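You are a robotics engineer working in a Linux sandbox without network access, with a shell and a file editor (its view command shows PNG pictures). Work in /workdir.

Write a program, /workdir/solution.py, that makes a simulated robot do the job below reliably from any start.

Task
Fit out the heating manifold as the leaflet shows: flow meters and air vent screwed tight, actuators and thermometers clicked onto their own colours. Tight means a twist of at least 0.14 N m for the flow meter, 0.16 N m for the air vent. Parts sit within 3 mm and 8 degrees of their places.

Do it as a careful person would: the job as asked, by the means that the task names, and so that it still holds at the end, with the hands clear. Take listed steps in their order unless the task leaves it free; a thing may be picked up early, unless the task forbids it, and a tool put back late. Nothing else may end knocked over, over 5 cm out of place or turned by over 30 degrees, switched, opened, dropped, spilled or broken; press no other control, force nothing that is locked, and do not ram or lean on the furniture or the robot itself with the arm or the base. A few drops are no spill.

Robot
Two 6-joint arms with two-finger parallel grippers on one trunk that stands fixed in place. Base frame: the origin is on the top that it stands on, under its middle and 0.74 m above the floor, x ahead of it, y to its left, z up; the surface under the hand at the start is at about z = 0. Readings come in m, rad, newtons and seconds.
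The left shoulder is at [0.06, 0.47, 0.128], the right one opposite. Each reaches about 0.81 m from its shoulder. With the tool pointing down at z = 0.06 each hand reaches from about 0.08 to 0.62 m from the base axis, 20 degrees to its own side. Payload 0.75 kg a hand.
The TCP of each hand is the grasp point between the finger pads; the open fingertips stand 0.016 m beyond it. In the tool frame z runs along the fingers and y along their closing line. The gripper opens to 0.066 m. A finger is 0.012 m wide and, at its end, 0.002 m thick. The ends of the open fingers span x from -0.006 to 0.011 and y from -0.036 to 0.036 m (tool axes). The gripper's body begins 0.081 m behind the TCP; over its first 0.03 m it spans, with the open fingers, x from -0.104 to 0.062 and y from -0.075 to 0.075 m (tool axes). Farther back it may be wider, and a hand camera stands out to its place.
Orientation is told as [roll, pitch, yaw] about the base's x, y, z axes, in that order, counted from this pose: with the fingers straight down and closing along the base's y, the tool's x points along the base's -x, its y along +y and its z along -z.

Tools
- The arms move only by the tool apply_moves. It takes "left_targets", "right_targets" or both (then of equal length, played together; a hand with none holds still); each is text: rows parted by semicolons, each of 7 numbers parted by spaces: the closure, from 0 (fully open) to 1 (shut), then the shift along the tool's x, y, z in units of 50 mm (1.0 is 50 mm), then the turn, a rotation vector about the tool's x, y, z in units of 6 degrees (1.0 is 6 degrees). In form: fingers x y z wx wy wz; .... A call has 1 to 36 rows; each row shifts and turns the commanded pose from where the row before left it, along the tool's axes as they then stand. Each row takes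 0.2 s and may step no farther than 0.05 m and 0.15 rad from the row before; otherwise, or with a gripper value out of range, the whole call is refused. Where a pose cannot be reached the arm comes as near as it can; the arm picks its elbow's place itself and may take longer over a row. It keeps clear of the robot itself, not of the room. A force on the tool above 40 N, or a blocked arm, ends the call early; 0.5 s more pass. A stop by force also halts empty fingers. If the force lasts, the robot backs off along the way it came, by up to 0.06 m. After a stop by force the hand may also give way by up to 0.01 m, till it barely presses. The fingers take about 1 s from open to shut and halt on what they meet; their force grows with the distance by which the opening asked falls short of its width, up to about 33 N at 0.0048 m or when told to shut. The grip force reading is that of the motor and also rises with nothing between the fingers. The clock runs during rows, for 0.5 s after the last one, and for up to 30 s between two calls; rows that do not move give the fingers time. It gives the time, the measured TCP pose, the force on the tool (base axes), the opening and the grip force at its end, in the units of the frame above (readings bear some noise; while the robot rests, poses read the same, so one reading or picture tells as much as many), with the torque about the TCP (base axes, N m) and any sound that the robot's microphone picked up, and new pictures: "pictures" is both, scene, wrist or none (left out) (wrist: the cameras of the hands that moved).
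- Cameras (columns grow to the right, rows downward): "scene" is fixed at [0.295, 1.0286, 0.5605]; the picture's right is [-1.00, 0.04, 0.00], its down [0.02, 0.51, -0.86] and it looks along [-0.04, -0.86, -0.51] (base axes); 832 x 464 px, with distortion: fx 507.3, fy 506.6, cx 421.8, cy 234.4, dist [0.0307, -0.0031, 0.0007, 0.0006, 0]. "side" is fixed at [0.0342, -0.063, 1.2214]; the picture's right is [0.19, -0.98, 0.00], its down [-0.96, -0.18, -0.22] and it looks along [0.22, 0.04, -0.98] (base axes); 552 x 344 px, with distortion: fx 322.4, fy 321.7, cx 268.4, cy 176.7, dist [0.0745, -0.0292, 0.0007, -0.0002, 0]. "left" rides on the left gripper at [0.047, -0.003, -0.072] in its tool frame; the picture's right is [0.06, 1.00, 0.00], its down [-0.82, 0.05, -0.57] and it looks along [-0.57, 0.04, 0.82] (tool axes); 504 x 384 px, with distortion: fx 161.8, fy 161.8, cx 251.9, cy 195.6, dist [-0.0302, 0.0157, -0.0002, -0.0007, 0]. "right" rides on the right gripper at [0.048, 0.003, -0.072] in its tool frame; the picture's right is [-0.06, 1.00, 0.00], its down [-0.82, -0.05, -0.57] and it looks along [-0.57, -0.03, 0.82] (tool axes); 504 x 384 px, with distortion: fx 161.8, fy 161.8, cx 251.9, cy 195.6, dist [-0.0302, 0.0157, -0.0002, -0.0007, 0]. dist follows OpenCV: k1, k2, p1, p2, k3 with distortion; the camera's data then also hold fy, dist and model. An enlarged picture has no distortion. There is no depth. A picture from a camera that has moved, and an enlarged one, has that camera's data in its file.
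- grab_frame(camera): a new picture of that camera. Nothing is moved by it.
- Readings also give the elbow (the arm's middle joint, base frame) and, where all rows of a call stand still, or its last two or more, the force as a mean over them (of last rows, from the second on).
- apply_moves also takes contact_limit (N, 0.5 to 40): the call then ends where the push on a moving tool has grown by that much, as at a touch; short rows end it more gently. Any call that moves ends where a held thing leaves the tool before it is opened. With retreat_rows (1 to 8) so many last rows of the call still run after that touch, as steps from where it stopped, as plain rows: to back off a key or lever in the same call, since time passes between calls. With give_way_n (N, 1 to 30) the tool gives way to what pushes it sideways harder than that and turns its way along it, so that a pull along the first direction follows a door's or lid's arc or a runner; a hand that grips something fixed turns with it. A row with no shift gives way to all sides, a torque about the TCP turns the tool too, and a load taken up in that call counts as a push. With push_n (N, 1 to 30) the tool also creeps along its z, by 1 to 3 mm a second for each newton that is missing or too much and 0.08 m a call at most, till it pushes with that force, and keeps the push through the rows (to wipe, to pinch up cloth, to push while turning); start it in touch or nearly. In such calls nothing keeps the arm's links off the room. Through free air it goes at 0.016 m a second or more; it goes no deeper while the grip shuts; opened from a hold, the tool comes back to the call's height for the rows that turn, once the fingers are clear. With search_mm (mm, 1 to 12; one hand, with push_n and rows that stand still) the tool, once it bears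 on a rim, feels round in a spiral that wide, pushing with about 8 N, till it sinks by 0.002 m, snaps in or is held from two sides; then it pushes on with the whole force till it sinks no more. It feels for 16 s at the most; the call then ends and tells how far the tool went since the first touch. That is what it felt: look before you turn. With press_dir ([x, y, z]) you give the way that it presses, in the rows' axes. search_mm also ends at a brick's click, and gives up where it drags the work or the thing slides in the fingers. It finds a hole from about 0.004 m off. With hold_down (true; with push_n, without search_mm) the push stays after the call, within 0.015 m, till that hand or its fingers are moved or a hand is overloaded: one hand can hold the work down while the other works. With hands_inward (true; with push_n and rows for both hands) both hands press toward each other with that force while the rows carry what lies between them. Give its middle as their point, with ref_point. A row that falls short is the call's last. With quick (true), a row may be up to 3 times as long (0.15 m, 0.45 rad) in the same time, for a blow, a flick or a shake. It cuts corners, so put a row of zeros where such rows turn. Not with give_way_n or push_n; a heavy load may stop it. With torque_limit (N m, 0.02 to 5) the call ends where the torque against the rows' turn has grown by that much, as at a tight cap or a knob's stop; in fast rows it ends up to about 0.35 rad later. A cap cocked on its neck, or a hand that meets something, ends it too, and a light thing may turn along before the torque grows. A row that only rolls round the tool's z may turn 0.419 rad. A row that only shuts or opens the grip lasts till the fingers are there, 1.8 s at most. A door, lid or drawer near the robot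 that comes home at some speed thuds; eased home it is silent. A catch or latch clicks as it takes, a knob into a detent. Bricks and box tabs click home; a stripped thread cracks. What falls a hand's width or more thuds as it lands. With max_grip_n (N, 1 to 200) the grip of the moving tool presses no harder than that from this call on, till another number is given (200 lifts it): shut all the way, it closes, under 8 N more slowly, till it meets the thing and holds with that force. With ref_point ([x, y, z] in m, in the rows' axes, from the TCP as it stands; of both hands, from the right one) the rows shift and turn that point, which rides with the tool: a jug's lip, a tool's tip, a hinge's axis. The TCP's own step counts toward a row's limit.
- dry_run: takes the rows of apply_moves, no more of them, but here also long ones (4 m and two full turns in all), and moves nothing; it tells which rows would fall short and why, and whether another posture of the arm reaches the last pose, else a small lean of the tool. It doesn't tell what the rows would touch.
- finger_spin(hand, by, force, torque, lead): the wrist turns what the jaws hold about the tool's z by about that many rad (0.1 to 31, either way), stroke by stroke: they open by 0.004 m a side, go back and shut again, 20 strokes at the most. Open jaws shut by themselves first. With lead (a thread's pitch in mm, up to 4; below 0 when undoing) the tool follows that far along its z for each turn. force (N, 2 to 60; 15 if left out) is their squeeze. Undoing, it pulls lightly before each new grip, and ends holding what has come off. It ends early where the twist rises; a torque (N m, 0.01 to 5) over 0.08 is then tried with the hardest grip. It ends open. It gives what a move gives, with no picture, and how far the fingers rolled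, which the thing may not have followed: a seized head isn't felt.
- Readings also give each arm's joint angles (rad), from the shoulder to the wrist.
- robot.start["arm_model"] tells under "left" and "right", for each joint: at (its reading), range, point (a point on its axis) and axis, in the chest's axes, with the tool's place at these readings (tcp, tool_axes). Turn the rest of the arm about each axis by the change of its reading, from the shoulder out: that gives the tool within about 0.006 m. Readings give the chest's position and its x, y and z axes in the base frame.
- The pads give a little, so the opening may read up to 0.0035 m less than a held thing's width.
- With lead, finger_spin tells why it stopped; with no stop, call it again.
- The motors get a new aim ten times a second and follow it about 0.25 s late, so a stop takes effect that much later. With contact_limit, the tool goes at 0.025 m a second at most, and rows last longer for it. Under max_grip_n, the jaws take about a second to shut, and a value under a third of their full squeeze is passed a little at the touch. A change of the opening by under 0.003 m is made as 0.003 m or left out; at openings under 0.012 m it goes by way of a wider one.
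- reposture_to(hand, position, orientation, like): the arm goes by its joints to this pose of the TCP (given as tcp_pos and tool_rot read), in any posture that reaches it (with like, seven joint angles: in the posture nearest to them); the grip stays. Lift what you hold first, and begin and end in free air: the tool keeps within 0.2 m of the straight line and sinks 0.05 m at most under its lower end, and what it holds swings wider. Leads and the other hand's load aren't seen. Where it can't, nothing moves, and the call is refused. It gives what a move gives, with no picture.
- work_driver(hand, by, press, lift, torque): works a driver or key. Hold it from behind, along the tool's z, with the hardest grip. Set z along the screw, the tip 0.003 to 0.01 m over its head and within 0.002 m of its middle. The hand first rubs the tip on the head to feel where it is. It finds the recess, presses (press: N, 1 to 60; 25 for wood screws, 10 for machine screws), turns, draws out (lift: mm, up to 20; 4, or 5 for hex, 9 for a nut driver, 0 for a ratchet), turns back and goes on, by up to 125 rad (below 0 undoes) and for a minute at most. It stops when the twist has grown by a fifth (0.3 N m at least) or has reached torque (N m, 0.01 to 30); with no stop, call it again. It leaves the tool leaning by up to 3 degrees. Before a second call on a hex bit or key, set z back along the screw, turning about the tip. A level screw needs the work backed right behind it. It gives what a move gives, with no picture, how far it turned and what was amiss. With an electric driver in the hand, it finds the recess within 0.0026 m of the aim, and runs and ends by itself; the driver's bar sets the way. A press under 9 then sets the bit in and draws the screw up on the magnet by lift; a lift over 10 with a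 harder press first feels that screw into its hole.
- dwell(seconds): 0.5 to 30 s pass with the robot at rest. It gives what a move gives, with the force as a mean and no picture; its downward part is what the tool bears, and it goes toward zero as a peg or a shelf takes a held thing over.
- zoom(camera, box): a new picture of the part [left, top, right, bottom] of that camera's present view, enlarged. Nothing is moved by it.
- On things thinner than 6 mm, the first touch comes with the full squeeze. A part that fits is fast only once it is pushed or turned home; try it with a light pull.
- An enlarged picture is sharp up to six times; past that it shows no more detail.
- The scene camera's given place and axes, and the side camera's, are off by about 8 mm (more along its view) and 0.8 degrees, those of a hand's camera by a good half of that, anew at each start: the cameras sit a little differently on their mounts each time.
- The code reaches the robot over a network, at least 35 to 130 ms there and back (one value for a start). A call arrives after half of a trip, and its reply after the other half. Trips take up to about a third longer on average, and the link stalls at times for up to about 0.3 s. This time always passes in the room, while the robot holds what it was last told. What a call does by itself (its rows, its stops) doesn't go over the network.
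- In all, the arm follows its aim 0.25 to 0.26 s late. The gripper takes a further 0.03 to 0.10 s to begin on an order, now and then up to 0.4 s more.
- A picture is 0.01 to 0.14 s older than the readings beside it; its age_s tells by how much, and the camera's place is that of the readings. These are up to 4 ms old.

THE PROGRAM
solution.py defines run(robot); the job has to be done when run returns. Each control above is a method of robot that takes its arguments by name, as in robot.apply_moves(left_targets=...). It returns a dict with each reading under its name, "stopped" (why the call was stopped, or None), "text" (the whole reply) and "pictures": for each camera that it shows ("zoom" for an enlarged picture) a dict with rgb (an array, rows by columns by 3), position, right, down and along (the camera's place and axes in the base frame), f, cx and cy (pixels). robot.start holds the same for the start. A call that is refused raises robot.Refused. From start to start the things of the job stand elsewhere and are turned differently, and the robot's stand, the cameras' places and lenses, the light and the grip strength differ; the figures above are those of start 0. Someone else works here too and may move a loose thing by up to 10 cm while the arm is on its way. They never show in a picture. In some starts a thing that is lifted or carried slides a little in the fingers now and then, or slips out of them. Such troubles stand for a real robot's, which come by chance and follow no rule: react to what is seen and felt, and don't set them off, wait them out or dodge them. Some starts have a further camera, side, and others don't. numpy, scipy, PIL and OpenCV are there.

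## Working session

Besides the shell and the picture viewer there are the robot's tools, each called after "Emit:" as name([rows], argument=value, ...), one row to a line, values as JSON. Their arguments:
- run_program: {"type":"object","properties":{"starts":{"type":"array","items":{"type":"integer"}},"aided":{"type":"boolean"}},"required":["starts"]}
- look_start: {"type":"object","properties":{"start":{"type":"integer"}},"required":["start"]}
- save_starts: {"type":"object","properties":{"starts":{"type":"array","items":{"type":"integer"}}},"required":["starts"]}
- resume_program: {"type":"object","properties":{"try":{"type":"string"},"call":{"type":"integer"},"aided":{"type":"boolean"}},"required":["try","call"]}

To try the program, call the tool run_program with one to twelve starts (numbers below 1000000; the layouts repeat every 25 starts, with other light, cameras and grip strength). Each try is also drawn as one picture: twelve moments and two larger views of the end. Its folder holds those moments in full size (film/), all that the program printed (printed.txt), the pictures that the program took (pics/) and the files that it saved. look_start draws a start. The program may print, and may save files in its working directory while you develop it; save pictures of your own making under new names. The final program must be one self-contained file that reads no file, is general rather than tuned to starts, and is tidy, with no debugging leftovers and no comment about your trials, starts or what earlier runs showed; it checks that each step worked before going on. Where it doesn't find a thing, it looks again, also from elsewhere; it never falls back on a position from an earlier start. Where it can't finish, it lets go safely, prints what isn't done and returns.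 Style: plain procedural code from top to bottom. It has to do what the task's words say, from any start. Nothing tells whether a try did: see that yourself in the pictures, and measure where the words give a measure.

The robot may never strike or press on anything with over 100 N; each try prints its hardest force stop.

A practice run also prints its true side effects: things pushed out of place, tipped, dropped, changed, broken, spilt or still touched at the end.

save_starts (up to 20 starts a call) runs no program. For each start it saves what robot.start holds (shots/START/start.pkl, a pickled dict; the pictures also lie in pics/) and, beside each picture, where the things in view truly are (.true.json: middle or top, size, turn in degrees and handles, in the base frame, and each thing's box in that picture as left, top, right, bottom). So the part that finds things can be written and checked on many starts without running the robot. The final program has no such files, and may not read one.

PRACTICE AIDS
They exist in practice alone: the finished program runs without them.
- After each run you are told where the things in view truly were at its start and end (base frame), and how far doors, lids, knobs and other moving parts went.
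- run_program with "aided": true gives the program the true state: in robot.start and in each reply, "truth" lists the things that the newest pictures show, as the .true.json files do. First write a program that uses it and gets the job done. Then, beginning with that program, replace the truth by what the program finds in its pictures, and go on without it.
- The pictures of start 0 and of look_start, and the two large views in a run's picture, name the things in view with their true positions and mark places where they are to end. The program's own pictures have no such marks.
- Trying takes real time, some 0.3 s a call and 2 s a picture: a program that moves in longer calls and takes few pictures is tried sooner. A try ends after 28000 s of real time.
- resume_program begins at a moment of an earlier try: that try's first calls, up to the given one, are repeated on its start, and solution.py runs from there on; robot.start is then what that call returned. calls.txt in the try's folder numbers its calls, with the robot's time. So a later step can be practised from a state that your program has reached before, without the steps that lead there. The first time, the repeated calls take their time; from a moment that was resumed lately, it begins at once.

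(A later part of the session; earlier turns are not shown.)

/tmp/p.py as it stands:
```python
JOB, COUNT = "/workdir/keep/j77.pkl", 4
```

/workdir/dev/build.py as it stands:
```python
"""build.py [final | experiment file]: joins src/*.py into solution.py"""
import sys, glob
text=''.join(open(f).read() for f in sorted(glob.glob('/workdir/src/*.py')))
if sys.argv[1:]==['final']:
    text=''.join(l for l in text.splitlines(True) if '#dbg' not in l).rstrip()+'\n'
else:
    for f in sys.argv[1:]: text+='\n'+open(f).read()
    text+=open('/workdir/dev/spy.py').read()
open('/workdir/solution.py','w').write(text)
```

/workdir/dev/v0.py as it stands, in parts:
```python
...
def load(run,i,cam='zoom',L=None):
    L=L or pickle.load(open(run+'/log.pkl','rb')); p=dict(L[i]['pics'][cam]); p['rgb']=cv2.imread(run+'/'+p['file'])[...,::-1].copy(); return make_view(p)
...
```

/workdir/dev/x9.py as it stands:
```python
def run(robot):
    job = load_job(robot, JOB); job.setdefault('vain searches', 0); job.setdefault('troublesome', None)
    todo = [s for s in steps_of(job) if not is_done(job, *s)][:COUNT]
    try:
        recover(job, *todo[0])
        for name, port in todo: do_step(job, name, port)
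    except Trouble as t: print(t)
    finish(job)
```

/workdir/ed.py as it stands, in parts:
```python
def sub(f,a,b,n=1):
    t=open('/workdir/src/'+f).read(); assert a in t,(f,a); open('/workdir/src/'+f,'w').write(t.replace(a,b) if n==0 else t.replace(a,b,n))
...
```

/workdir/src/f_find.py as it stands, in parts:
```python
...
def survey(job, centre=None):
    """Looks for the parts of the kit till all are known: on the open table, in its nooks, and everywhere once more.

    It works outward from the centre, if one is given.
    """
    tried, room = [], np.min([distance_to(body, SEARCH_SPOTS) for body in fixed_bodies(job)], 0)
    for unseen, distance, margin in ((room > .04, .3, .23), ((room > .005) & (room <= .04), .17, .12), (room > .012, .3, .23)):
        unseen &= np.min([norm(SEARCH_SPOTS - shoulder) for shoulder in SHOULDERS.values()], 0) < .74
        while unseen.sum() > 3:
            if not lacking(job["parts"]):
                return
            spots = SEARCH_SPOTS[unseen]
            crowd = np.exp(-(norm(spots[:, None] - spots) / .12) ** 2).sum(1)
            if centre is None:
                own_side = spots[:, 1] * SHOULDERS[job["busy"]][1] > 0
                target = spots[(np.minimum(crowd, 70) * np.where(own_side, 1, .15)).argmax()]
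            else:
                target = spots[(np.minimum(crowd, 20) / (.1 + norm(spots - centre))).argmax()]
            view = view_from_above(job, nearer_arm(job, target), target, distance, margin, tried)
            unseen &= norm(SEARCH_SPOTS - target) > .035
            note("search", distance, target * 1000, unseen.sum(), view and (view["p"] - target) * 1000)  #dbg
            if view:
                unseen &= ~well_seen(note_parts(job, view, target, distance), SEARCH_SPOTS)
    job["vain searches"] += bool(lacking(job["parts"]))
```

```bash
cd /workdir && python3 - <<'E'
from ed import *
sub('f_find.py','''    for unseen, distance, margin in ((room > .04, .3, .23), ((room > .005) & (room <= .04), .17, .12), (room > .012, .3, .23)):
''','''    for unseen, distance in ((room > .04, .3), ((room > .005) & (room <= .04), .17), (room > .012, .3)):
''')
sub('f_find.py','target, distance, margin, tried)\n            unseen','target, distance, distance - .07, tried)\n            unseen')
import pickle, numpy as np
l=[l for l in open('runs/043_start72/out.txt') if '===== orange' in l][0]; n=l[1:].split(']')[0]
job=pickle.load(open(f'runs/043_start72/job_{n}.pkl','rb'))
job['parts']=[p for p in job['parts'] if p['name']!='orange actuator']; job['scene']=np.array([.55,-.21,.05])
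for a in job['arms']: a['aim']=None; a['held']=None
job['arms'][1]['closure']=1.
pickle.dump(job,open('keep/j72.pkl','wb'))
E
printf 'JOB, COUNT = "/workdir/keep/j72.pkl", 3\n' > /tmp/p.py; python3 dev/build.py /tmp/p.py dev/x9.py; X='saved|settle|again [^f]|  push|again .* -1.000|found [^f]' ./lg 043_start84 268 385 140
```

```text
[270] again flow meter 1.099 [0.71 272. 0.69 0. 0.69] [0.75 1.17 2.21]
[275] gripped 23.700 30.100 [-16.58 1.25 13.08] [1. 0. -0.01] [-18.6 0. 11. ]
[276] > apply_moves {} stopped in row 6 (left hand): the held thing left the tool
[276] ===== flow meter 3 t 530.100 the part is not in the fingers as it should be
[280] found flow meter 1.109 [0.7 99. 0.8 0. 0.66] [425.73 -2.35 10.91] [-0.03 0.99 -0.16]
[280] ===== flow meter 3 t 538.500 
[280] plan flow meter [-9. -9.] mount [2. 2.] pick [-1. -1.]
[283] again flow meter 1.132 [0.69 174. 0.8 0. 0.52] [0.93 -0.57 0.06]
[283] ===== flow meter 3 t 548.000 no grasp brings it to its place
[286] again flow meter 1.176 [0.74 298. 0.78 0. 0.56] [-0.55 -0.61 2.13]
[286] ===== flow meter 3 t 557.100 
[286] plan flow meter [-9. -9.] mount [2. 2.] pick [-1. -1.]
[286] drag -1 []
[286] drag 2.902 [array([0.05, -0.11, 0. ])]
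[288] again flow meter 1.091 [0.69 244. 0.72 0. 0.42] [0.15 -0.01 0.87]
[293] > apply_moves {} stopped in row 5 (right hand): the held thing left the tool
[293] dragged [6.16 -16.68 -5.58] [45.92 -110.87 0. ] [0.2, 0.6, 2.1]
[296] slanted 0.986 0.986 [-0.03 0.99 -0.13]
[296] again flow meter 0.986 [0.6 144. 0.74 0. 0.52] [-14.44 19.66 -1.07]
[296] ===== flow meter 3 t 579.800 
[296] plan flow meter [-9. -9.] mount [2. 2.] pick [-1. -1.]
[298] slanted 0.896 0.896 [-0.03 0.99 -0.12]
[298] again flow meter 0.893 [0.62 146. 0.55 0. 0.54] [0.57 -0.1 -0. ]
[298] ===== flow meter 3 t 585.200 no grasp brings it to its place
[301] again flow meter 1.093 [0.72 289. 0.67 0. 0.71] [0.38 -0.43 1.16]
[301] ===== flow meter 3 t 594.400 
[301] plan flow meter [-9. -9.] mount [2. 2.] pick [-1. -1.]
[301] drag -1 []
[301] drag 2.107 [array([0.02, -0.02, 0. ])]
[303] again flow meter 1.063 [0.67 237. 0.71 0. 0.58] [-0.38 -0.47 -0.07]
[308] dragged [20.66 -21.46 -3.21] [21.21 -21.21 0. ] [-14.2, -10.4, 1.5]
[311] slanted 0.987 0.979 [0.01 0.99 -0.13]
[311] again flow meter 0.979 [0.58 162. 0.74 0. 0.12] [-16.78 25.15 -0.97]
[311] ===== flow meter 3 t 617.400 
[311] plan flow meter [-9. -9.] mount [2. 2.] pick [-1. -1.]
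[315] again flow meter 1.137 [0.77 177. 0.68 0. 0.59] [-0.1 0.82 -0.99]
[315] ===== flow meter 3 t 630.600 no grasp brings it to its place
[318] again flow meter 1.133 [0.74 278. 0.71 0. 0.74] [0.61 0.49 1.6 ]
[318] ===== flow meter 3 t 635.100 
[318] plan flow meter [-9. -9.] mount [2. 2.] pick [-1. -1.]
[318] drag -1 []
[318] drag 2.151 [array([0.02, -0.02, 0. ])]
[322] again flow meter 1.084 [0.68 251. 0.73 0. 0.36] [-0.09 -1.51 0.05]
[328] dragged [20.95 -21.45 0.82] [18.26 -23.8 0. ] [-11.8, -7.8, 0.7]
[331] again flow meter 1.034 [0.62 178. 0.76 0. 0.06] [-17.81 24.58 -0.91]
[331] ===== flow meter 3 t 664.300 
[331] plan flow meter [-9. -9.] mount [2. 2.] pick [-1. -1.]
[335] again flow meter 1.143 [0.76 173. 0.71 0. 0.65] [0.6 -0.16 -1.77]
[335] ===== flow meter 3 t 674.900 no grasp brings it to its place
[338] again flow meter 1.161 [0.76 119. 0.78 0. 0.74] [0.49 0.12 -1.08]
[338] ===== flow meter 3 t 681.200 
[338] plan flow meter [-9. -9.] mount [2. 2.] pick [-1. -1.]
[338] drag 2.174 [array([0.02, 0.02, 0. ])]
[340] again flow meter 1.046 [0.76 271. 0.52 0. 0.66] [-0.47 0.65 2.95]
[347] > apply_moves {} stopped in row 4 (left hand): the held thing left the tool
[347] dragged [6.61 6.25 -2.92] [21.21 21.21 0. ] [6.2, -4.4, 1.2]
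[350] again flow meter 1.046 [0.75 245. 0.54 0. 0.65] [-8.66 -5.87 0.32]
[350] ===== flow meter 3 t 703.000 
[350] plan flow meter [-9. -9.] mount [2. 2.] pick [-1. -1.]
[352] again flow meter 1.096 [0.71 148. 0.72 0. 0.76] [-0.28 -0.24 -0.38]
[352] ===== flow meter 3 t 708.000 no grasp brings it to its place
[355] again flow meter 1.124 [0.76 269. 0.66 0. 0.73] [-0.58 0.1 0.17]
[355] ===== flow meter 3 t 715.900 
[355] plan flow meter [-9. -9.] mount [2. 2.] pick [-1. -1.]
[355] drag -1 []
[355] drag 2.195 [array([0.02, -0.05, 0. ])]
[359] again flow meter 1.055 [0.65 247. 0.72 0. 0.35] [0.43 -1.23 0.68]
[365] dragged [22.38 -48.84 -3.79] [21.05 -50.81 0. ] [11.8, 9.6, -3.3]
[368] slanted 0.434 -1 [-0.27 0.68 -0.68]
[368] again flow meter -0.386 [0.08 241. -0.72 0. 0.56] [-0.5 -0.88 0.06]
[368] ===== flow meter 3 t 745.000 
[368] ===== flow meter 3 t 745.000 no flow meter is found
[373] found flow meter 1.032 [0.63 102. 0.8 0. 0.48] [431.5 10.2 10.62] [0.02 1. -0.09]
[375] again flow meter 1.150 [0.72 302. 0.76 0. 0.67] [-0.69 -0.81 1.06]
[375] ===== flow meter 3 t 762.900 
[375] plan flow meter [-9. -9.] mount [2. 2.] pick [-1. -1.]
[377] again flow meter 1.121 [0.75 179. 0.68 0. 0.66] [1.2 -0.4 -0.72]
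[377] ===== flow meter 3 t 770.300 no grasp brings it to its place
[380] again flow meter 1.108 [0.72 181. 0.72 0. 0.73] [-0.34 1.19 1.72]
[380] ===== flow meter 3 t 776.600 
[380] plan flow meter [-9. -9.] mount [2. 2.] pick [-1. -1.]
[380] drag 2.768 [array([0.02, 0.02, 0. ])]
[382] again flow meter 1.246 [0.83 186. 0.77 0. 0.59] [-0.12 -0.18 -0.13]
```

Emit:
resume_program(try="042_start72", call=679)

```text
start 72: the program ran to its end; ended at 1538 s after 137 calls; force stops 0; side effects: none; picture: runs/046_start72/film.png
truly, at the start (base frame, m): locking collar middle [0.447, 0.282, 0.007], turned -136.0 degrees; locking collar middle [0.577, 0.386, 0.007], turned -153.0 degrees; locking collar middle [0.505, -0.04, 0.007], turned 162.0 degrees; locking collar middle [0.452, -0.049, 0.007], turned 145.0 degrees; valve insert middle [0.463, -0.473, 0.016], turned 151.0 degrees; valve insert middle [0.152, -0.34, 0.016], turned 60.0 degrees; valve insert middle [0.457, -0.263, 0.016], turned 1.0 degrees; valve insert middle [0.362, -0.509, 0.016], turned -46.0 degrees; yellow actuator middle [0.145, -0.203, 0.02], turned 86.0 degrees; blue actuator middle [0.395, -0.407, 0.02], turned 99.0 degrees; green actuator middle [0.302, -0.549, 0.02], turned -3.0 degrees; orange actuator middle [0.551, -0.211, 0.02], turned -12.0 degrees; flow meter middle [0.424, 0.438, 0.011], turned 109.0 degrees; flow meter middle [0.465, 0.203, 0.011], turned 153.0 degrees; flow meter middle [0.182, 0.166, 0.011], turned 117.0 degrees; flow meter middle [0.548, 0.501, 0.011], turned 60.0 degrees
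truly, at the end (base frame, m): locking collar middle [0.379, 0.031, 0.113], turned -167.0 degrees; locking collar middle [0.379, 0.086, 0.113], turned 168.0 degrees; locking collar middle [0.378, -0.079, 0.113], turned 173.0 degrees; locking collar middle [0.38, -0.024, 0.113], turned 90.0 degrees; valve insert middle [0.269, 0.085, 0.097], turned -138.0 degrees; valve insert middle [0.27, -0.079, 0.096], turned 148.0 degrees; valve insert middle [0.269, -0.025, 0.097], turned 36.0 degrees; valve insert middle [0.269, 0.03, 0.095], turned 22.0 degrees; yellow actuator middle [0.269, -0.024, 0.108], turned -90.0 degrees; blue actuator middle [0.269, 0.086, 0.108], turned -137.0 degrees; green actuator middle [0.269, 0.031, 0.108], turned -94.0 degrees; orange actuator middle [0.269, -0.079, 0.108], turned -78.0 degrees; flow meter middle [0.379, -0.024, 0.114], turned -123.0 degrees; flow meter middle [0.379, 0.086, 0.114], turned 30.0 degrees; flow meter middle [0.379, 0.031, 0.114], turned -140.0 degrees; flow meter middle [0.379, -0.079, 0.114], turned 154.0 degrees
```

```bash
cd /workdir && X='saved|settle|again [^o]|  push|again .* -1.000|found [^o]' ./lg 046 0 50 140 | head -40;  X='saved|settle|again [^f]|  push|again .* -1.000|found [^f]' ./lg 043_start84 383 392 140; X='saved|again' ./lg 043_start84 303 308 140; cat > /tmp/s.py <<'E'
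dbg('0288*parts* 0303*parts* 0311*parts* 0340*parts* 0368*parts* 0382*parts*',3,500,'043_start84')
E
./rx /tmp/s.py
```

```text
[4] search 0.300 [540. -220. 15.] 1780 [-33.95 17.02 299.59]
[4] found orange actuator 1.054 [0.7 119. 0.69 0.33 0.63] [550.97 -211.58 28.56] [0.64 -0.07 -0.77]
[4] ===== orange actuator 7 t 1288.600 
[4] plan orange actuator [-9. -9.] mount [2. 2.] pick [-1. 2.]
[4] -> 1.405 right [550.97 -211.58 28.56] staging 0.039 [-17.05 0. 0. ] 120.000 [-0.93 -0.36 0. ] [425.55 -330.23 19.55]
[6] again orange actuator 1.200 [0.75 315. 0.8 0.56 0.57] [-0.61 0.44 1.14]
[11] gripped 38.100 33.000 [-17.31 1.96 1.6 ] [0.86 0. 0.5 ] [-17.05 0. 0. ]
[14] held 0.820 0.845 346 [0.68 -0.08 -0.44] [-0.43 0.07 0.73]
[20] ===== orange actuator 7 t 1322.400 
[20] plan orange actuator [-9. 2.1] mount [2. 2.] pick [-1. 2.]
[20] -> 2.105 right [400. -340. 19.55] direct 0.039 [21.05 0. 22. ] -60.000 [0. 0. 1.] [271.15 -79.81 80.68]
[22] again orange actuator 1.367 [0.89 254. 0.84 0.57 0.6 ] [-2.19 4.69 0.91]
[25] gripped 37.800 33.100 [20.76 0.97 22.1 ] [-0.86 -0.01 -0.5 ] [21.05 0. 22. ]
[29] held 0.710 0.724 207 [-0.57 0.21 2.32] [-0.11 0.61 0.19]
[29] home 0.569 397 0.591 [-0.34 1.83 0.11 0.51 -0.7 -16.45]
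[33] above 0.2,-0.1,15.1 t0.1 Fz-6
[41] held 0.688 0.716 209 [0.21 0.05 -0.19] [-0.03 1.05 0.05]
[41] home 0.589 403 0.601 [-0.43 2.05 0.12 0.43 -0.62 -15.6 ]
[46] above -0.7,-0.1,16.1 t0.5 Fz-6
[388] dragged [21.53 20.84 -2.42] [21.21 21.21 0. ] [-17.4, 11.9, 0.1]
[391] slanted 1.149 0.869 [0.11 0.99 -0.06]
[391] again flow meter 1.149 [0.73 292. 0.74 0. 0.62] [-22.41 -19.8 2. ]
[391] ===== flow meter 3 t 798.600 
[391] plan flow meter [0.87 -9. ] mount [2. 2.] pick [1.02 -1. ]
[391] -> 0.871 left [430.68 11.05 14.55] direct 0.014 [36.64 0. 31. ] -60.000 [0. 0. 1.] [384.92 -74.91 80.61]
[304] settle [0.56 0.57 -0.58]
[305] settle [-0.7 -0.44 -1.44]
[306] push 2 0 0.3,-1.4,3.6 t0.2 Fz4
[307] push 2 0 0.3,-1.4,3.2 t0.1 Fz6
[308] dragged [20.66 -21.46 -3.21] [21.21 -21.21 0. ] [-14.2, -10.4, 1.5]
```

View /tmp/a.png

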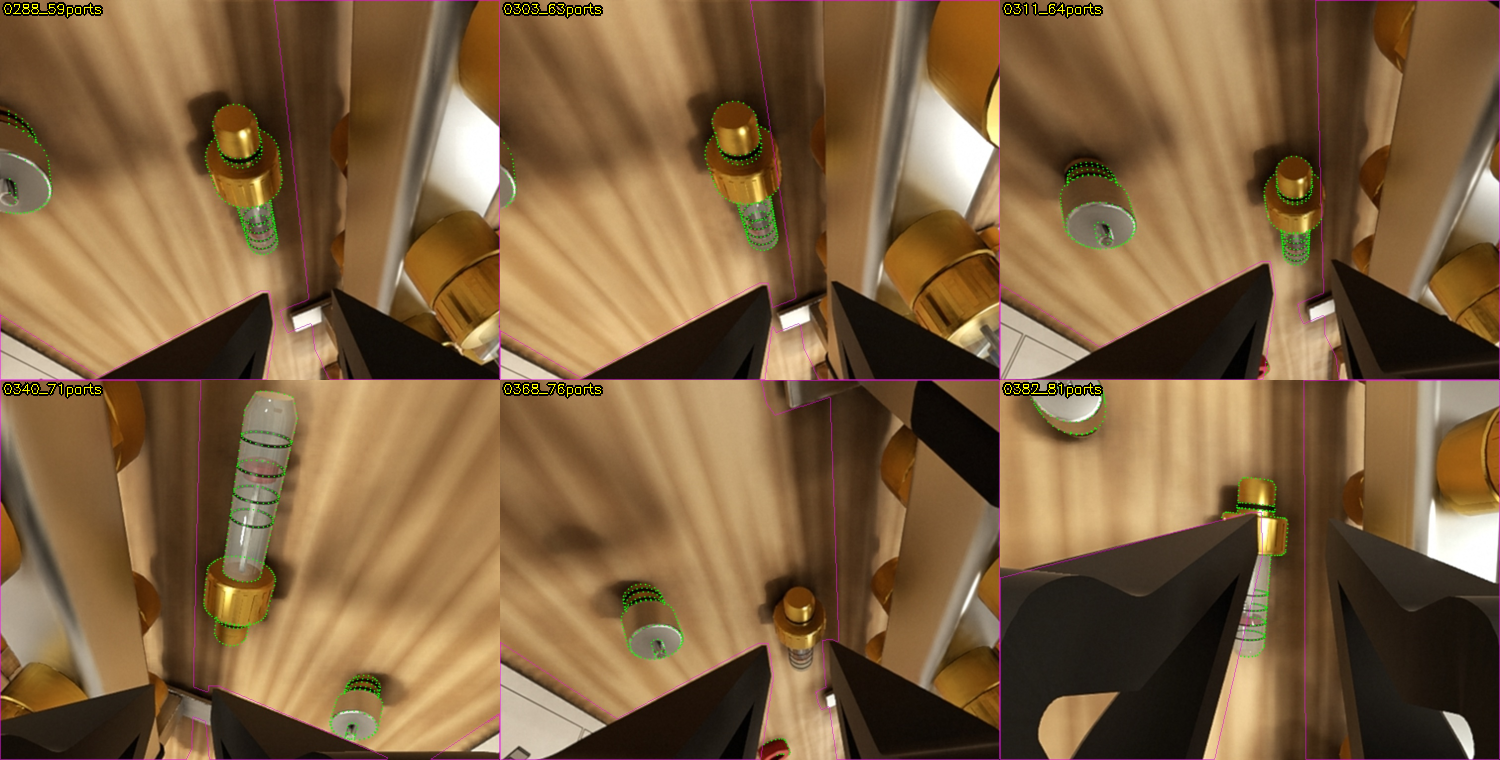

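```bash
cd /workdir && ls src dev keep && wc -l src/*.py && grep -n "hemmed in" -r src
```

```text
dev:
ba.py
ba0.pkl
ba4.pkl
ba9.pkl
base0.py
build.py
cal0.py
d0.py
man0.py
mont.py
refine.py
rp.py
same.py
shapes0.py
spy.py
t_aim.py
t_ba.py
t_find.py
t_fine.py
t_fine2.py
t_k.py
t_orbit.py
t_plan.py
t_play.py
t_tones.py
v0.py
x1.py
x2.py
x3.py
x4.py
x5.py
x6.py
x7.py
x8.py
x9.py

keep:
final_v1.py
j72.pkl
j77.pkl
src_v2

src:
a_head.py
b_geom.py
c_move.py
d_see.py
e_calib.py
f_find.py
g_plan.py
h_handle.py
i_mount.py
j_job.py
   132 src/a_head.py
   288 src/b_geom.py
   189 src/c_move.py
   271 src/d_see.py
   139 src/e_calib.py
   296 src/f_find.py
   210 src/g_plan.py
   209 src/h_handle.py
   242 src/i_mount.py
   190 src/j_job.py
  2166 total
src/h_handle.py:88:    part.update({"foot": part["foot"] + (tool_pose(arm)[0] - p) * [1, 1, 0], "failures": 0, "hemmed in": 0})
src/j_job.py:106:    One that is still hemmed in is to be reached from the side or, if it lies, is dragged clear.
src/j_job.py:109:        part.update({"hemmed in": part.get("hemmed in", 0) + 1, "way out": np.zeros(3)})
src/j_job.py:110:        for arm in job["arms"] if part["hemmed in"] > 1 and abs(part["axis"][2]) < .4 else ():
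src/j_job.py:116:        worth, shift = plan_way_out(job, part) if part["hemmed in"] > 1 else (-1, None)
src/g_plan.py:79:    """The ways to pick a part. The more often it was found hemmed in, the closer the fingers may come to other things."""
src/g_plan.py:83:    slack = .003 * np.clip(part.get("hemmed in", 0) - 1, 0, 3)
```

```bash
cd /workdir && cat src/j_job.py src/g_plan.py
```

```text
# ---------------------------------------------------------------- recovering

def back_off(job, arm):
    """Takes the hand up and away from the work, and empties it."""
    if arm["pressing"]:
        ease(arm)
    if arm["held"] and arm["gap"] < .006:
        job["scene"], arm["held"] = tool_pose(arm)[0], None
    if not arm["held"] and arm["closure"] == 1:
        set_fingers(arm, arm["gap"] + .01)
    p = tool_pose(arm)[0]
    follow(arm, [risen(arm, arm["q"], min(p[2] + rise, .19)) for rise in (.015, .03, .06, .1)], pace=.5)
    if arm["held"]:
        put_back(job, arm)


def find_manifold_again(job):
    """Finds the manifold from above by its ports and all that is on them."""
    tried = []
    for arm in job["arms"] * 2:
        centre, R = job["manifold"]
        view = view_from_above(job, arm, centre, .24, .22, tried)
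        if not view:
            continue
        starts = [(centre + [x, y, 0], R) for x, y in zip(*grid(*[np.arange(-2, 3) * .01] * 2))]
        headings = turn_of(R)[2] + np.radians(np.arange(-21, 22, 3))
        starts += [pose_of(ports) for ports in guess_ports(job, view, centre, .11, headings)]
        fits = []
        for spot, axes in starts:
            motion = np.concatenate([(spot - centre) * [1, 1, 0], turn_of(axes @ R.T) * UP])
            pivot = centre + motion[:3]
            things = [moved(seen_from(thing, centre, R), pivot, turn(motion[3:]) @ R) for thing in fixtures(job)]
            found = fit(view, things, pivot, [.008, .008, .001, .004, .004, .06], .005, rounds=7)
            fits.append((found["quality"], motion + found["motion"]))
        quality, motion = max(fits, key=lambda entry: entry[0])
        note("manifold again", quality, motion * 1000)  #dbg
        if quality > .5:
            job["manifold moved"] = False
            return move_manifold(job, centre, motion)
    raise Trouble("the manifold is not found again")


def check_port(job, name, port):
    """Looks whether a part of this name stands on the port, and notes what is so."""
    part, tried = placed(job, name, port) or home_of(job, name, port), []
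    forget(job, part)
    job["parts"].append(part)
    for _ in range(3):
        arm = nearer_arm(job, part["foot"])
        view = view_from_above(job, arm, middle(part), .14, .06, tried)
        try:
            if view and inspect(job, arm, part, view) and colour_match(job, view, part)[0] > .2:
                return
        except Trouble:
            if job["manifold moved"]:
                find_manifold_again(job)
    forget(job, part)


def recover(job, name, port):
    """After a mishap, frees the hands and finds out where everything is."""
    for arm in job["arms"]:
        if not is_parked(arm):
            back_off(job, arm)
    job["surveyed"] = not lacking(job["parts"])
    if job["manifold moved"]:
        find_manifold_again(job)
    for number, rack in job["racks"].items():
        if distance_to(rack, job["scene"]) < .03:
            find_rack(job, number)
    at_port = norm((job["scene"] - home_of(job, name, port)["foot"])[:2]) < .04
    if placed(job, name, port) or (at_port and name in lacking(job["parts"])):
        check_port(job, name, port)
    job["surveyed"] = not lacking(job["parts"])
    survey(job, job["scene"] * [1, 1, 0])
    job["surveyed"] = True
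    for part in loose_parts(job, job["troublesome"]):
        if part["detail"] < 1500:
            look_again(job, part, .07)


# ---------------------------------------------------------------- the job

def prepare(job):
    """Calibrates both arms and finds everything on the table."""
    for arm in job["arms"]:
        calibrate_on_manifold(job, arm)
    note(job["manifold"][0] * 1000, "rings", job["rings"].ravel())  #dbg
    find_leaflet(job)
    for number in range(len(RACKS)):
        find_rack(job, number)
    survey(job)
    job["surveyed"] = True


def steps_of(job):
    """The leaflet's steps, with each actuator on the seat whose ring has its colour."""
    colours = linear_sum_assignment(-job["rings"])[1]
    actuators = {4 + seat: f"{ACTUATOR_COLOURS[colour]} actuator" for seat, colour in enumerate(colours)}
    return [(actuators[port] if name == "actuator" else name, port) for name, port in STEPS]


def make_room(job, parts):
    """Takes a fresh look at parts that no grasp suits.

    One that is still hemmed in is to be reached from the side or, if it lies, is dragged clear.
    """
    for part in parts:
        part.update({"hemmed in": part.get("hemmed in", 0) + 1, "way out": np.zeros(3)})
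        for arm in job["arms"] if part["hemmed in"] > 1 and abs(part["axis"][2]) < .4 else ():
            worth, *plan = plan_drag(job, arm, part)
            note("drag", worth, plan[2:])  #dbg
            if worth > 0:
                return drag(job, arm, part, *plan)
        look_again(job, part, .12)
        worth, shift = plan_way_out(job, part) if part["hemmed in"] > 1 else (-1, None)
        note("way out", worth, shift)  #dbg
        if worth > 0:
            part["way out"] = shift
    raise Trouble("no grasp brings it to its place")


def advance(job, name, port):
    """Does the next thing that this step needs. A part that stands crooked on its port is lifted off and set on anew."""
    part = placed(job, name, port)
    if part and not part["crooked"]:
        return screw_tight(job, part) if kind_of(part) in SCREWED else press_home(job, part)
    parts, home = [part] if part else loose_parts(job, name), home_of(job, name, port)
    if not parts:
        raise Trouble(f"no {name} is found")
    plan = plan_carry(job, parts, home)
    if not plan:
        return make_room(job, parts)
    arm, part, place, grasp, q_pick, q_place = plan
    pick(job, arm, part, grasp, q_pick)
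    if place is home:
        mount(job, arm, name, port, q_place)
    else:
        lay_down(job, arm, place, q_place)


def is_done(job, name, port):
    return bool(placed(job, name, port)) and placed(job, name, port)["fast"]


def do_step(job, name, port):
    """Works on one step till it is done, recovering from what goes wrong."""
    mishaps, in_order, job["vain searches"] = [], True, 0
    for arm in job["arms"]:
        arm["shunned"] = []
    for _ in range(40):
        if is_done(job, name, port) or job["vain searches"] > 2:
            break
        job["troublesome"] = name if len(mishaps) > 1 else None
        note("=====", name, port, "t", max(arm["reply"]["time_s"] for arm in job["arms"]), "" if in_order else mishaps[-1]); save_job(job, str(_D["n"]))  #dbg
        try:
            (advance if in_order else recover)(job, name, port)
            in_order = True
        except (Trouble, job["arms"][0]["robot"].Refused) as trouble:
            mishaps.append(trouble)
            in_order = False
    if not is_done(job, name, port):
        raise Trouble(f"the {name} could not be fitted: {mishaps[-1] if mishaps else 'it does not sit fast'}")


def finish(job):
    """Empties the hands and parks both arms."""
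    for arm in job["arms"]:
        try:
            if not is_parked(arm):
                back_off(job, arm)
                travel(job, arm, PARKED)
        except (Trouble, arm["robot"].Refused) as trouble:
            print(f"The {arm['side']} arm could not be parked: {trouble}.")


def run(robot):
    job = {"arms": [make_arm(robot, side) for side in SHOULDERS], "busy": None, "manifold": None, "manifold moved": False,
           "rings": np.zeros((4, 4)), "parts": [], "racks": {}, "surveyed": False, "scene": np.array([.3, 0, 0]),
           "troublesome": None, "vain searches": 0,
           "wood": np.array([.23, .38, 5.1]), "leaflet": leaflet_body(np.array([.42, 0, 0]), 0, .45)}
    try:
        prepare(job)
        for name, port in steps_of(job):
            do_step(job, name, port)
    except (Trouble, robot.Refused) as trouble:
        print(f"Stopped: {trouble}.")
    finish(job)
    undone = [name for name, port in steps_of(job) if not is_done(job, name, port)]
    print("Not done: " + ", ".join(undone) + "." if undone else "The manifold is fitted out.")
# ---------------------------------------------------------------- choosing grasps

PICK_RISE = .055
SPARE_GAP = .014


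def as_grasp(held):
    """The held part with its own axes, given in the tool's."""
    axis = unit(held["axis"] * [1, 0, 1])
    return dict(held, R=np.column_stack([np.cross([0, 1, 0], axis), [0, 1, 0], axis]))


def make_grasps(name):
    """The ways in which the part can lie between the fingers, each as the part in tool axes.

    It is a drawback if the hand camera sees the part end on: its lean is then hard to measure, and it hides its place.
    """
    grasps = []
    for width, height, merit in HOLDS[name.split()[-1]]:
        width, height = width / 1000, height / 1000
        fingers = finger_points(width, np.linspace(.0155, -.05, 14)).reshape(-1, 3)
        for depth, angle in zip(*grid([.011, .005, -.001], np.radians(np.arange(-142.5, 143, 7.5)))):
            axis = np.array([np.sin(angle), 0, -np.cos(angle)])
            grasp = solid(name, [.002, 0, depth] - axis * height, axis)
            wider = [body for body in drums_of([grasp]) if body["half"][0] > width / 2 + .002]
            if name == "valve insert":
                wider.append(drum(grasp["foot"], axis, .014, -.003, .01))
            if all(distance_to(body, fingers).min() > .002 for body in wider):
                end_on = np.exp(-(angle_between(axis, HAND_CAMERA - middle(grasp)) / .33) ** 2)
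                grasps.append(dict(as_grasp(grasp), width=width,
                                   merit=merit - 30 * max(depth - .005, 0) - .25 * min(abs(angle), 1.6) - .8 * end_on))
    return grasps


GRASPS = {name: make_grasps(name) for name in NAMES}


def pose_for(held, goal, R):
    """The tool's pose, with axes near R, that brings what it holds to the goal."""
    axis = R @ held["axis"]
    R = turn(unit(np.cross(axis, goal["axis"])) * angle_between(axis, goal["axis"])) @ R
    return goal["foot"] - R @ held["foot"], R


def way_out(part):
    """The shift along the table that has to come before the part can be lifted."""
    return part.get("way out", np.zeros(3))


def ways_to_hold(arm, part, rise, bodies, grasps, wanted=None):
    """For each grasp a score up to 2, negative if it won't do, and the best joint readings to hold the part as it lies."""
    index, azimuth = grid(np.arange(len(grasps)) if wanted is None else np.flatnonzero(wanted), np.arange(24) * np.pi / 12)
    R = frame_of(part["axis"]) @ about(2, azimuth) @ back(np.array([grasp["R"] for grasp in grasps]))[index]
    index, R = index[R[:, 2, 2] < -.4], R[R[:, 2, 2] < -.4]
    p = part["foot"] - apply(R, np.array([grasp["foot"] for grasp in grasps])[index])
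    out = way_out(part)
    stops = [*np.linspace(0, out, 1 + round(norm(out) / .01)), out + UP * rise * .4, out + UP * rise]
    q = np.array([joints_for(arm, p + stop, R) for stop in stops])
    margin = joint_margin(q).min(0)
    room = np.where(margin > .02, .02, -1)
    widths = np.array([grasp["width"] for grasp in grasps])[index]
    for width in set(widths):
        balls = np.vstack([hand_balls(width + SPARE_GAP)] + [hand_balls(width)] * bool(out.any()))
        for level in q:
            some = (widths == width) & (room > .004)
            if some.any():
                room[some] = np.minimum(room[some], clearance(arm, level[some], balls, bodies, .02))
    scores = np.where(room > .004, np.sqrt(np.clip((room - .004) / .012, 0, 1)) + np.sqrt(np.clip(margin / .25, 0, 1)), -1)
    for shunned in arm["shunned"]:
        scores = np.where(scores > 0, scores * (1 - .8 * np.exp(-(norm(q[0] - shunned) / .4) ** 2)), -1)
    best, joints = np.full(len(grasps), -1.), np.zeros((len(grasps), 6))
    for k in np.argsort(scores - .04 * abs(np.nan_to_num(q[0][:, [3, 5]])).sum(1)):
        if scores[k] > 0:
            best[index[k]], joints[index[k]] = scores[k], q[0, k]
    return best, joints


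def ways_to_pick(job, arm, part, wanted=None, but=None):
    """The ways to pick a part. The more often it was found hemmed in, the closer the fingers may come to other things."""
    grasps, lifted = GRASPS[part["name"]], hull_of(part) + way_out(part) + np.outer([.025, .045, .065], UP)[:, None]
    if "port" not in part and min(distance_to(body, lifted).min() for body in fixed_bodies(job)) < 0:
        return np.full(len(grasps), -1.), np.zeros((len(grasps), 6))
    slack = .003 * np.clip(part.get("hemmed in", 0) - 1, 0, 3)
    bodies = [dict(body, slack=body.get("slack", 0) + slack) for body in obstacles(job, [but or part])]
    return ways_to_hold(arm, part, PICK_RISE, bodies, grasps, wanted)


def bodies_round(job, goal):
    """The obstacles near a place on the manifold. The fingers may come close to what the part is set on."""
    return [dict(body, slack=.004 * (norm((body["centre"] - goal["foot"])[:2]) < .006)) for body in obstacles(job)]


def ways_to_mount(job, arm, goal, grasps, wanted=None):
    return ways_to_hold(arm, goal, MOUNTS[kind_of(goal)]["clear"] + .02, bodies_round(job, goal), grasps, wanted)


def best_pair(name, first, second):
    """The best grasp that suits two places: its score, the grasp, and the joint readings at both."""
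    worth = np.minimum(first[0], second[0]) + .3 * (first[0] + second[0]) + [grasp["merit"] for grasp in GRASPS[name]]
    k = np.where((first[0] > 0) & (second[0] > 0), worth, -9).argmax()
    return (worth[k] if min(first[0][k], second[0][k]) > 0 else -9), GRASPS[name][k], first[1][k], second[1][k]


def doubt(part):
    """What speaks against choosing this part: failed picks and poor pictures."""
    return .4 * part.get("failures", 0) + max(.9 - part.get("trust", 1), 0)


def staging_places(job, part, giver, taker, lean):
    """Free places on the table where the part could be laid down between two grasps, the likeliest first."""
    spots = SEARCH_SPOTS[(SEARCH_SPOTS[:, 0] > .07) & (abs(SEARCH_SPOTS[:, 1]) < .5)]
    room = np.min([distance_to(body, spots) for body in obstacles(job, [part])], 0) - SHAPES[part["name"]]["high"] / 2
    reach = np.max([abs(norm(spots - SHOULDERS[arm["side"]]) - .38) for arm in (giver, taker)], 0)
    worth = np.where(room > .02, np.minimum(room, .06) - .5 * reach - .03 * norm(spots - middle(part)), -9)
    worth -= .3 * np.maximum(.2 - norm(spots), 0)
    for _ in range(5):
        spot = spots[worth.argmax()]
        if worth.max() < -8:
            return
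        worth[norm(spots - spot) < .06] = -9
        homeward = SHOULDERS[taker["side"]] - spot
        for swing in (0, .6, -.6, 1.2, -1.2) if lean else (0,):
            yield resting(part["name"], lean, heading_of(homeward) + swing, spot)


def plan_staging(job, picks, mounts, lean, worth_now):
    """Plans to lay a part down at this lean for a better grasp. A place that leads nowhere yet is a last resort."""
    plans = []
    for part, giver, pick in sorted(picks, key=lambda entry: doubt(entry[0]) - 3 * entry[2][0].max())[:3]:
        for taker in sorted(job["arms"], key=lambda arm: -mounts[arm["side"]][0].max()):
            mount = mounts[taker["side"]]
            for place in staging_places(job, part, giver, taker, lean) if min(pick[0].max(), mount[0].max()) > 0 else ():
                if max([worth_now] + [plan[0] for plan in plans]) > 1.3:
                    return plans
                worth, *way = best_pair(part["name"], pick, ways_to_pick(job, giver, place, pick[0] > 0, part))
                if worth > -9:
                    onward = best_pair(part["name"], ways_to_pick(job, taker, place, mount[0] > 0, part), mount)[0]
                    worth = min(worth + .5, max(onward, .1 * worth - 3)) - .7 - doubt(part)
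                    plans.append((worth, giver, part, place, *way))
    return plans


def plan_carry(job, parts, goal):
    """Chooses one of the parts, an arm and a grasp to bring it to the goal, or else to a better place on the table."""
    name, plans = goal["name"], []
    mounts = {arm["side"]: ways_to_mount(job, arm, goal, GRASPS[name]) for arm in job["arms"]}
    picks = [(part, arm, ways_to_pick(job, arm, part)) for part in parts for arm in job["arms"]]
    for part, arm, pick in picks:
        worth, *way = best_pair(name, pick, mounts[arm["side"]])
        plans.append((worth - doubt(part), arm, part, goal, *way))
    note("plan", name, np.array([plan[0] for plan in plans]), "mount", np.array([m[0].max() for m in mounts.values()]), "pick", np.array([p[2][0].max() for p in picks]))  #dbg
    for lean in np.radians(RESTS[kind_of(goal)]):
        plans += plan_staging(job, picks, mounts, lean, max(plan[0] for plan in plans))
        if max(plan[0] for plan in plans) > -2.5:
            break
    worth, *plan = max(plans, key=lambda plan: plan[0])
    if worth < -5:
        return None
    note("   ->", worth, plan[0]["side"], middle(plan[1]) * 1000, "staging" if plan[2] is not goal else "direct", plan[3]["width"], plan[3]["foot"] * 1000, np.degrees(np.arctan2(plan[3]["axis"][0], -plan[3]["axis"][2])), plan[2]["axis"], plan[2]["foot"] * 1000)  #dbg
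    return plan


def free_ways(part, bodies, headings):
    """Straight ways along the table, in so many directions, by which the part gets clear of the bodies."""
    for length, heading in zip(*grid([.03, .055, .08, .12], np.arange(headings) * 2 * np.pi / headings)):
        way = np.linspace(0, length, 9)[:, None] * about(2, heading)[:, 0]
        free = np.min([distance_to(body, hull_of(part) + way[:, None]) for body in bodies], (0, 2))
        if free.min() >= min(free[0], .005) - .002 and free[-1] >= .008:
            yield way, free[-1]


def plan_way_out(job, part):
    """Plans to reach a part from the side and draw it out from under the manifold. Returns the worth and the shift."""
    plans = [(-1, None)]
    for way, _ in free_ways(part, obstacles(job, [part]), 16):
        score = max(ways_to_pick(job, arm, {**part, "way out": way[-1]}, but=part)[0].max() for arm in job["arms"])
        plans.append((score * (1 - 2 * abs(norm(way[-1]) - .055)), way[-1]))
    return max(plans, key=lambda plan: plan[0])


def plan_drag(job, arm, part):
    """Plans to straddle a lying part with the fingertips and draw it along the table to where it can be gripped.

    Returns its worth, the part in tool axes, the joint readings, and the shift.
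    """
    width, height = np.divide(HOLDS[kind_of(part)][0][:2], 1000)
    tilt, lean, facing = grid(np.arange(-3, 4) * .13, np.arange(-2, 3) * .25, [0, np.pi])
    R = about(2, heading_of(part["axis"])) @ about(0, tilt) @ about(1, lean) @ TOOL_DOWN @ about(2, facing)
    p = part["foot"] + part["axis"] * height - R @ (FINGERTIP + [.003, 0, .36 * width])
    racks = job["racks"].values()
    bodies = [dict(body, slack=.004 * any(body is rack for rack in racks)) for body in obstacles(job, [part])]
    balls, options = hand_balls(.7 * width), []
    for way, free in free_ways(part, bodies, 48):
        q = joints_for(arm, p + np.vstack([way, way[[0, -1]] + UP * PICK_RISE])[:, None], R)
        room = np.where(joint_margin(q).min(0) > .05, .012, -1)
        for level in q:
            some = room > .003
            if some.any():
                room[some] = np.minimum(room[some], clearance(arm, level[some], balls, bodies, .012))
        k = np.where(room > .003, room - .005 * abs(tilt) - .002 * abs(lean), -1).argmax()
        if room[k] > .003:
            options.append((min(free, .03) + 3 * room[k] - .1 * norm(way[-1]), k, q[0, k], way[-1]))
    plans = [(-1,)]
    for worth, k, q, shift in sorted(options, key=lambda option: -option[0])[:6]:
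        score = ways_to_pick(job, arm, moved(part, shift, np.eye(3)), but=part)[0].max()
        grasp = dict(seen_from(part, p[k], R[k]), width=.7 * width - SPARE_GAP)
        plans.append((score + 20 * worth * (score > 0), grasp, q, shift))
    return max(plans, key=lambda plan: plan[0])
```

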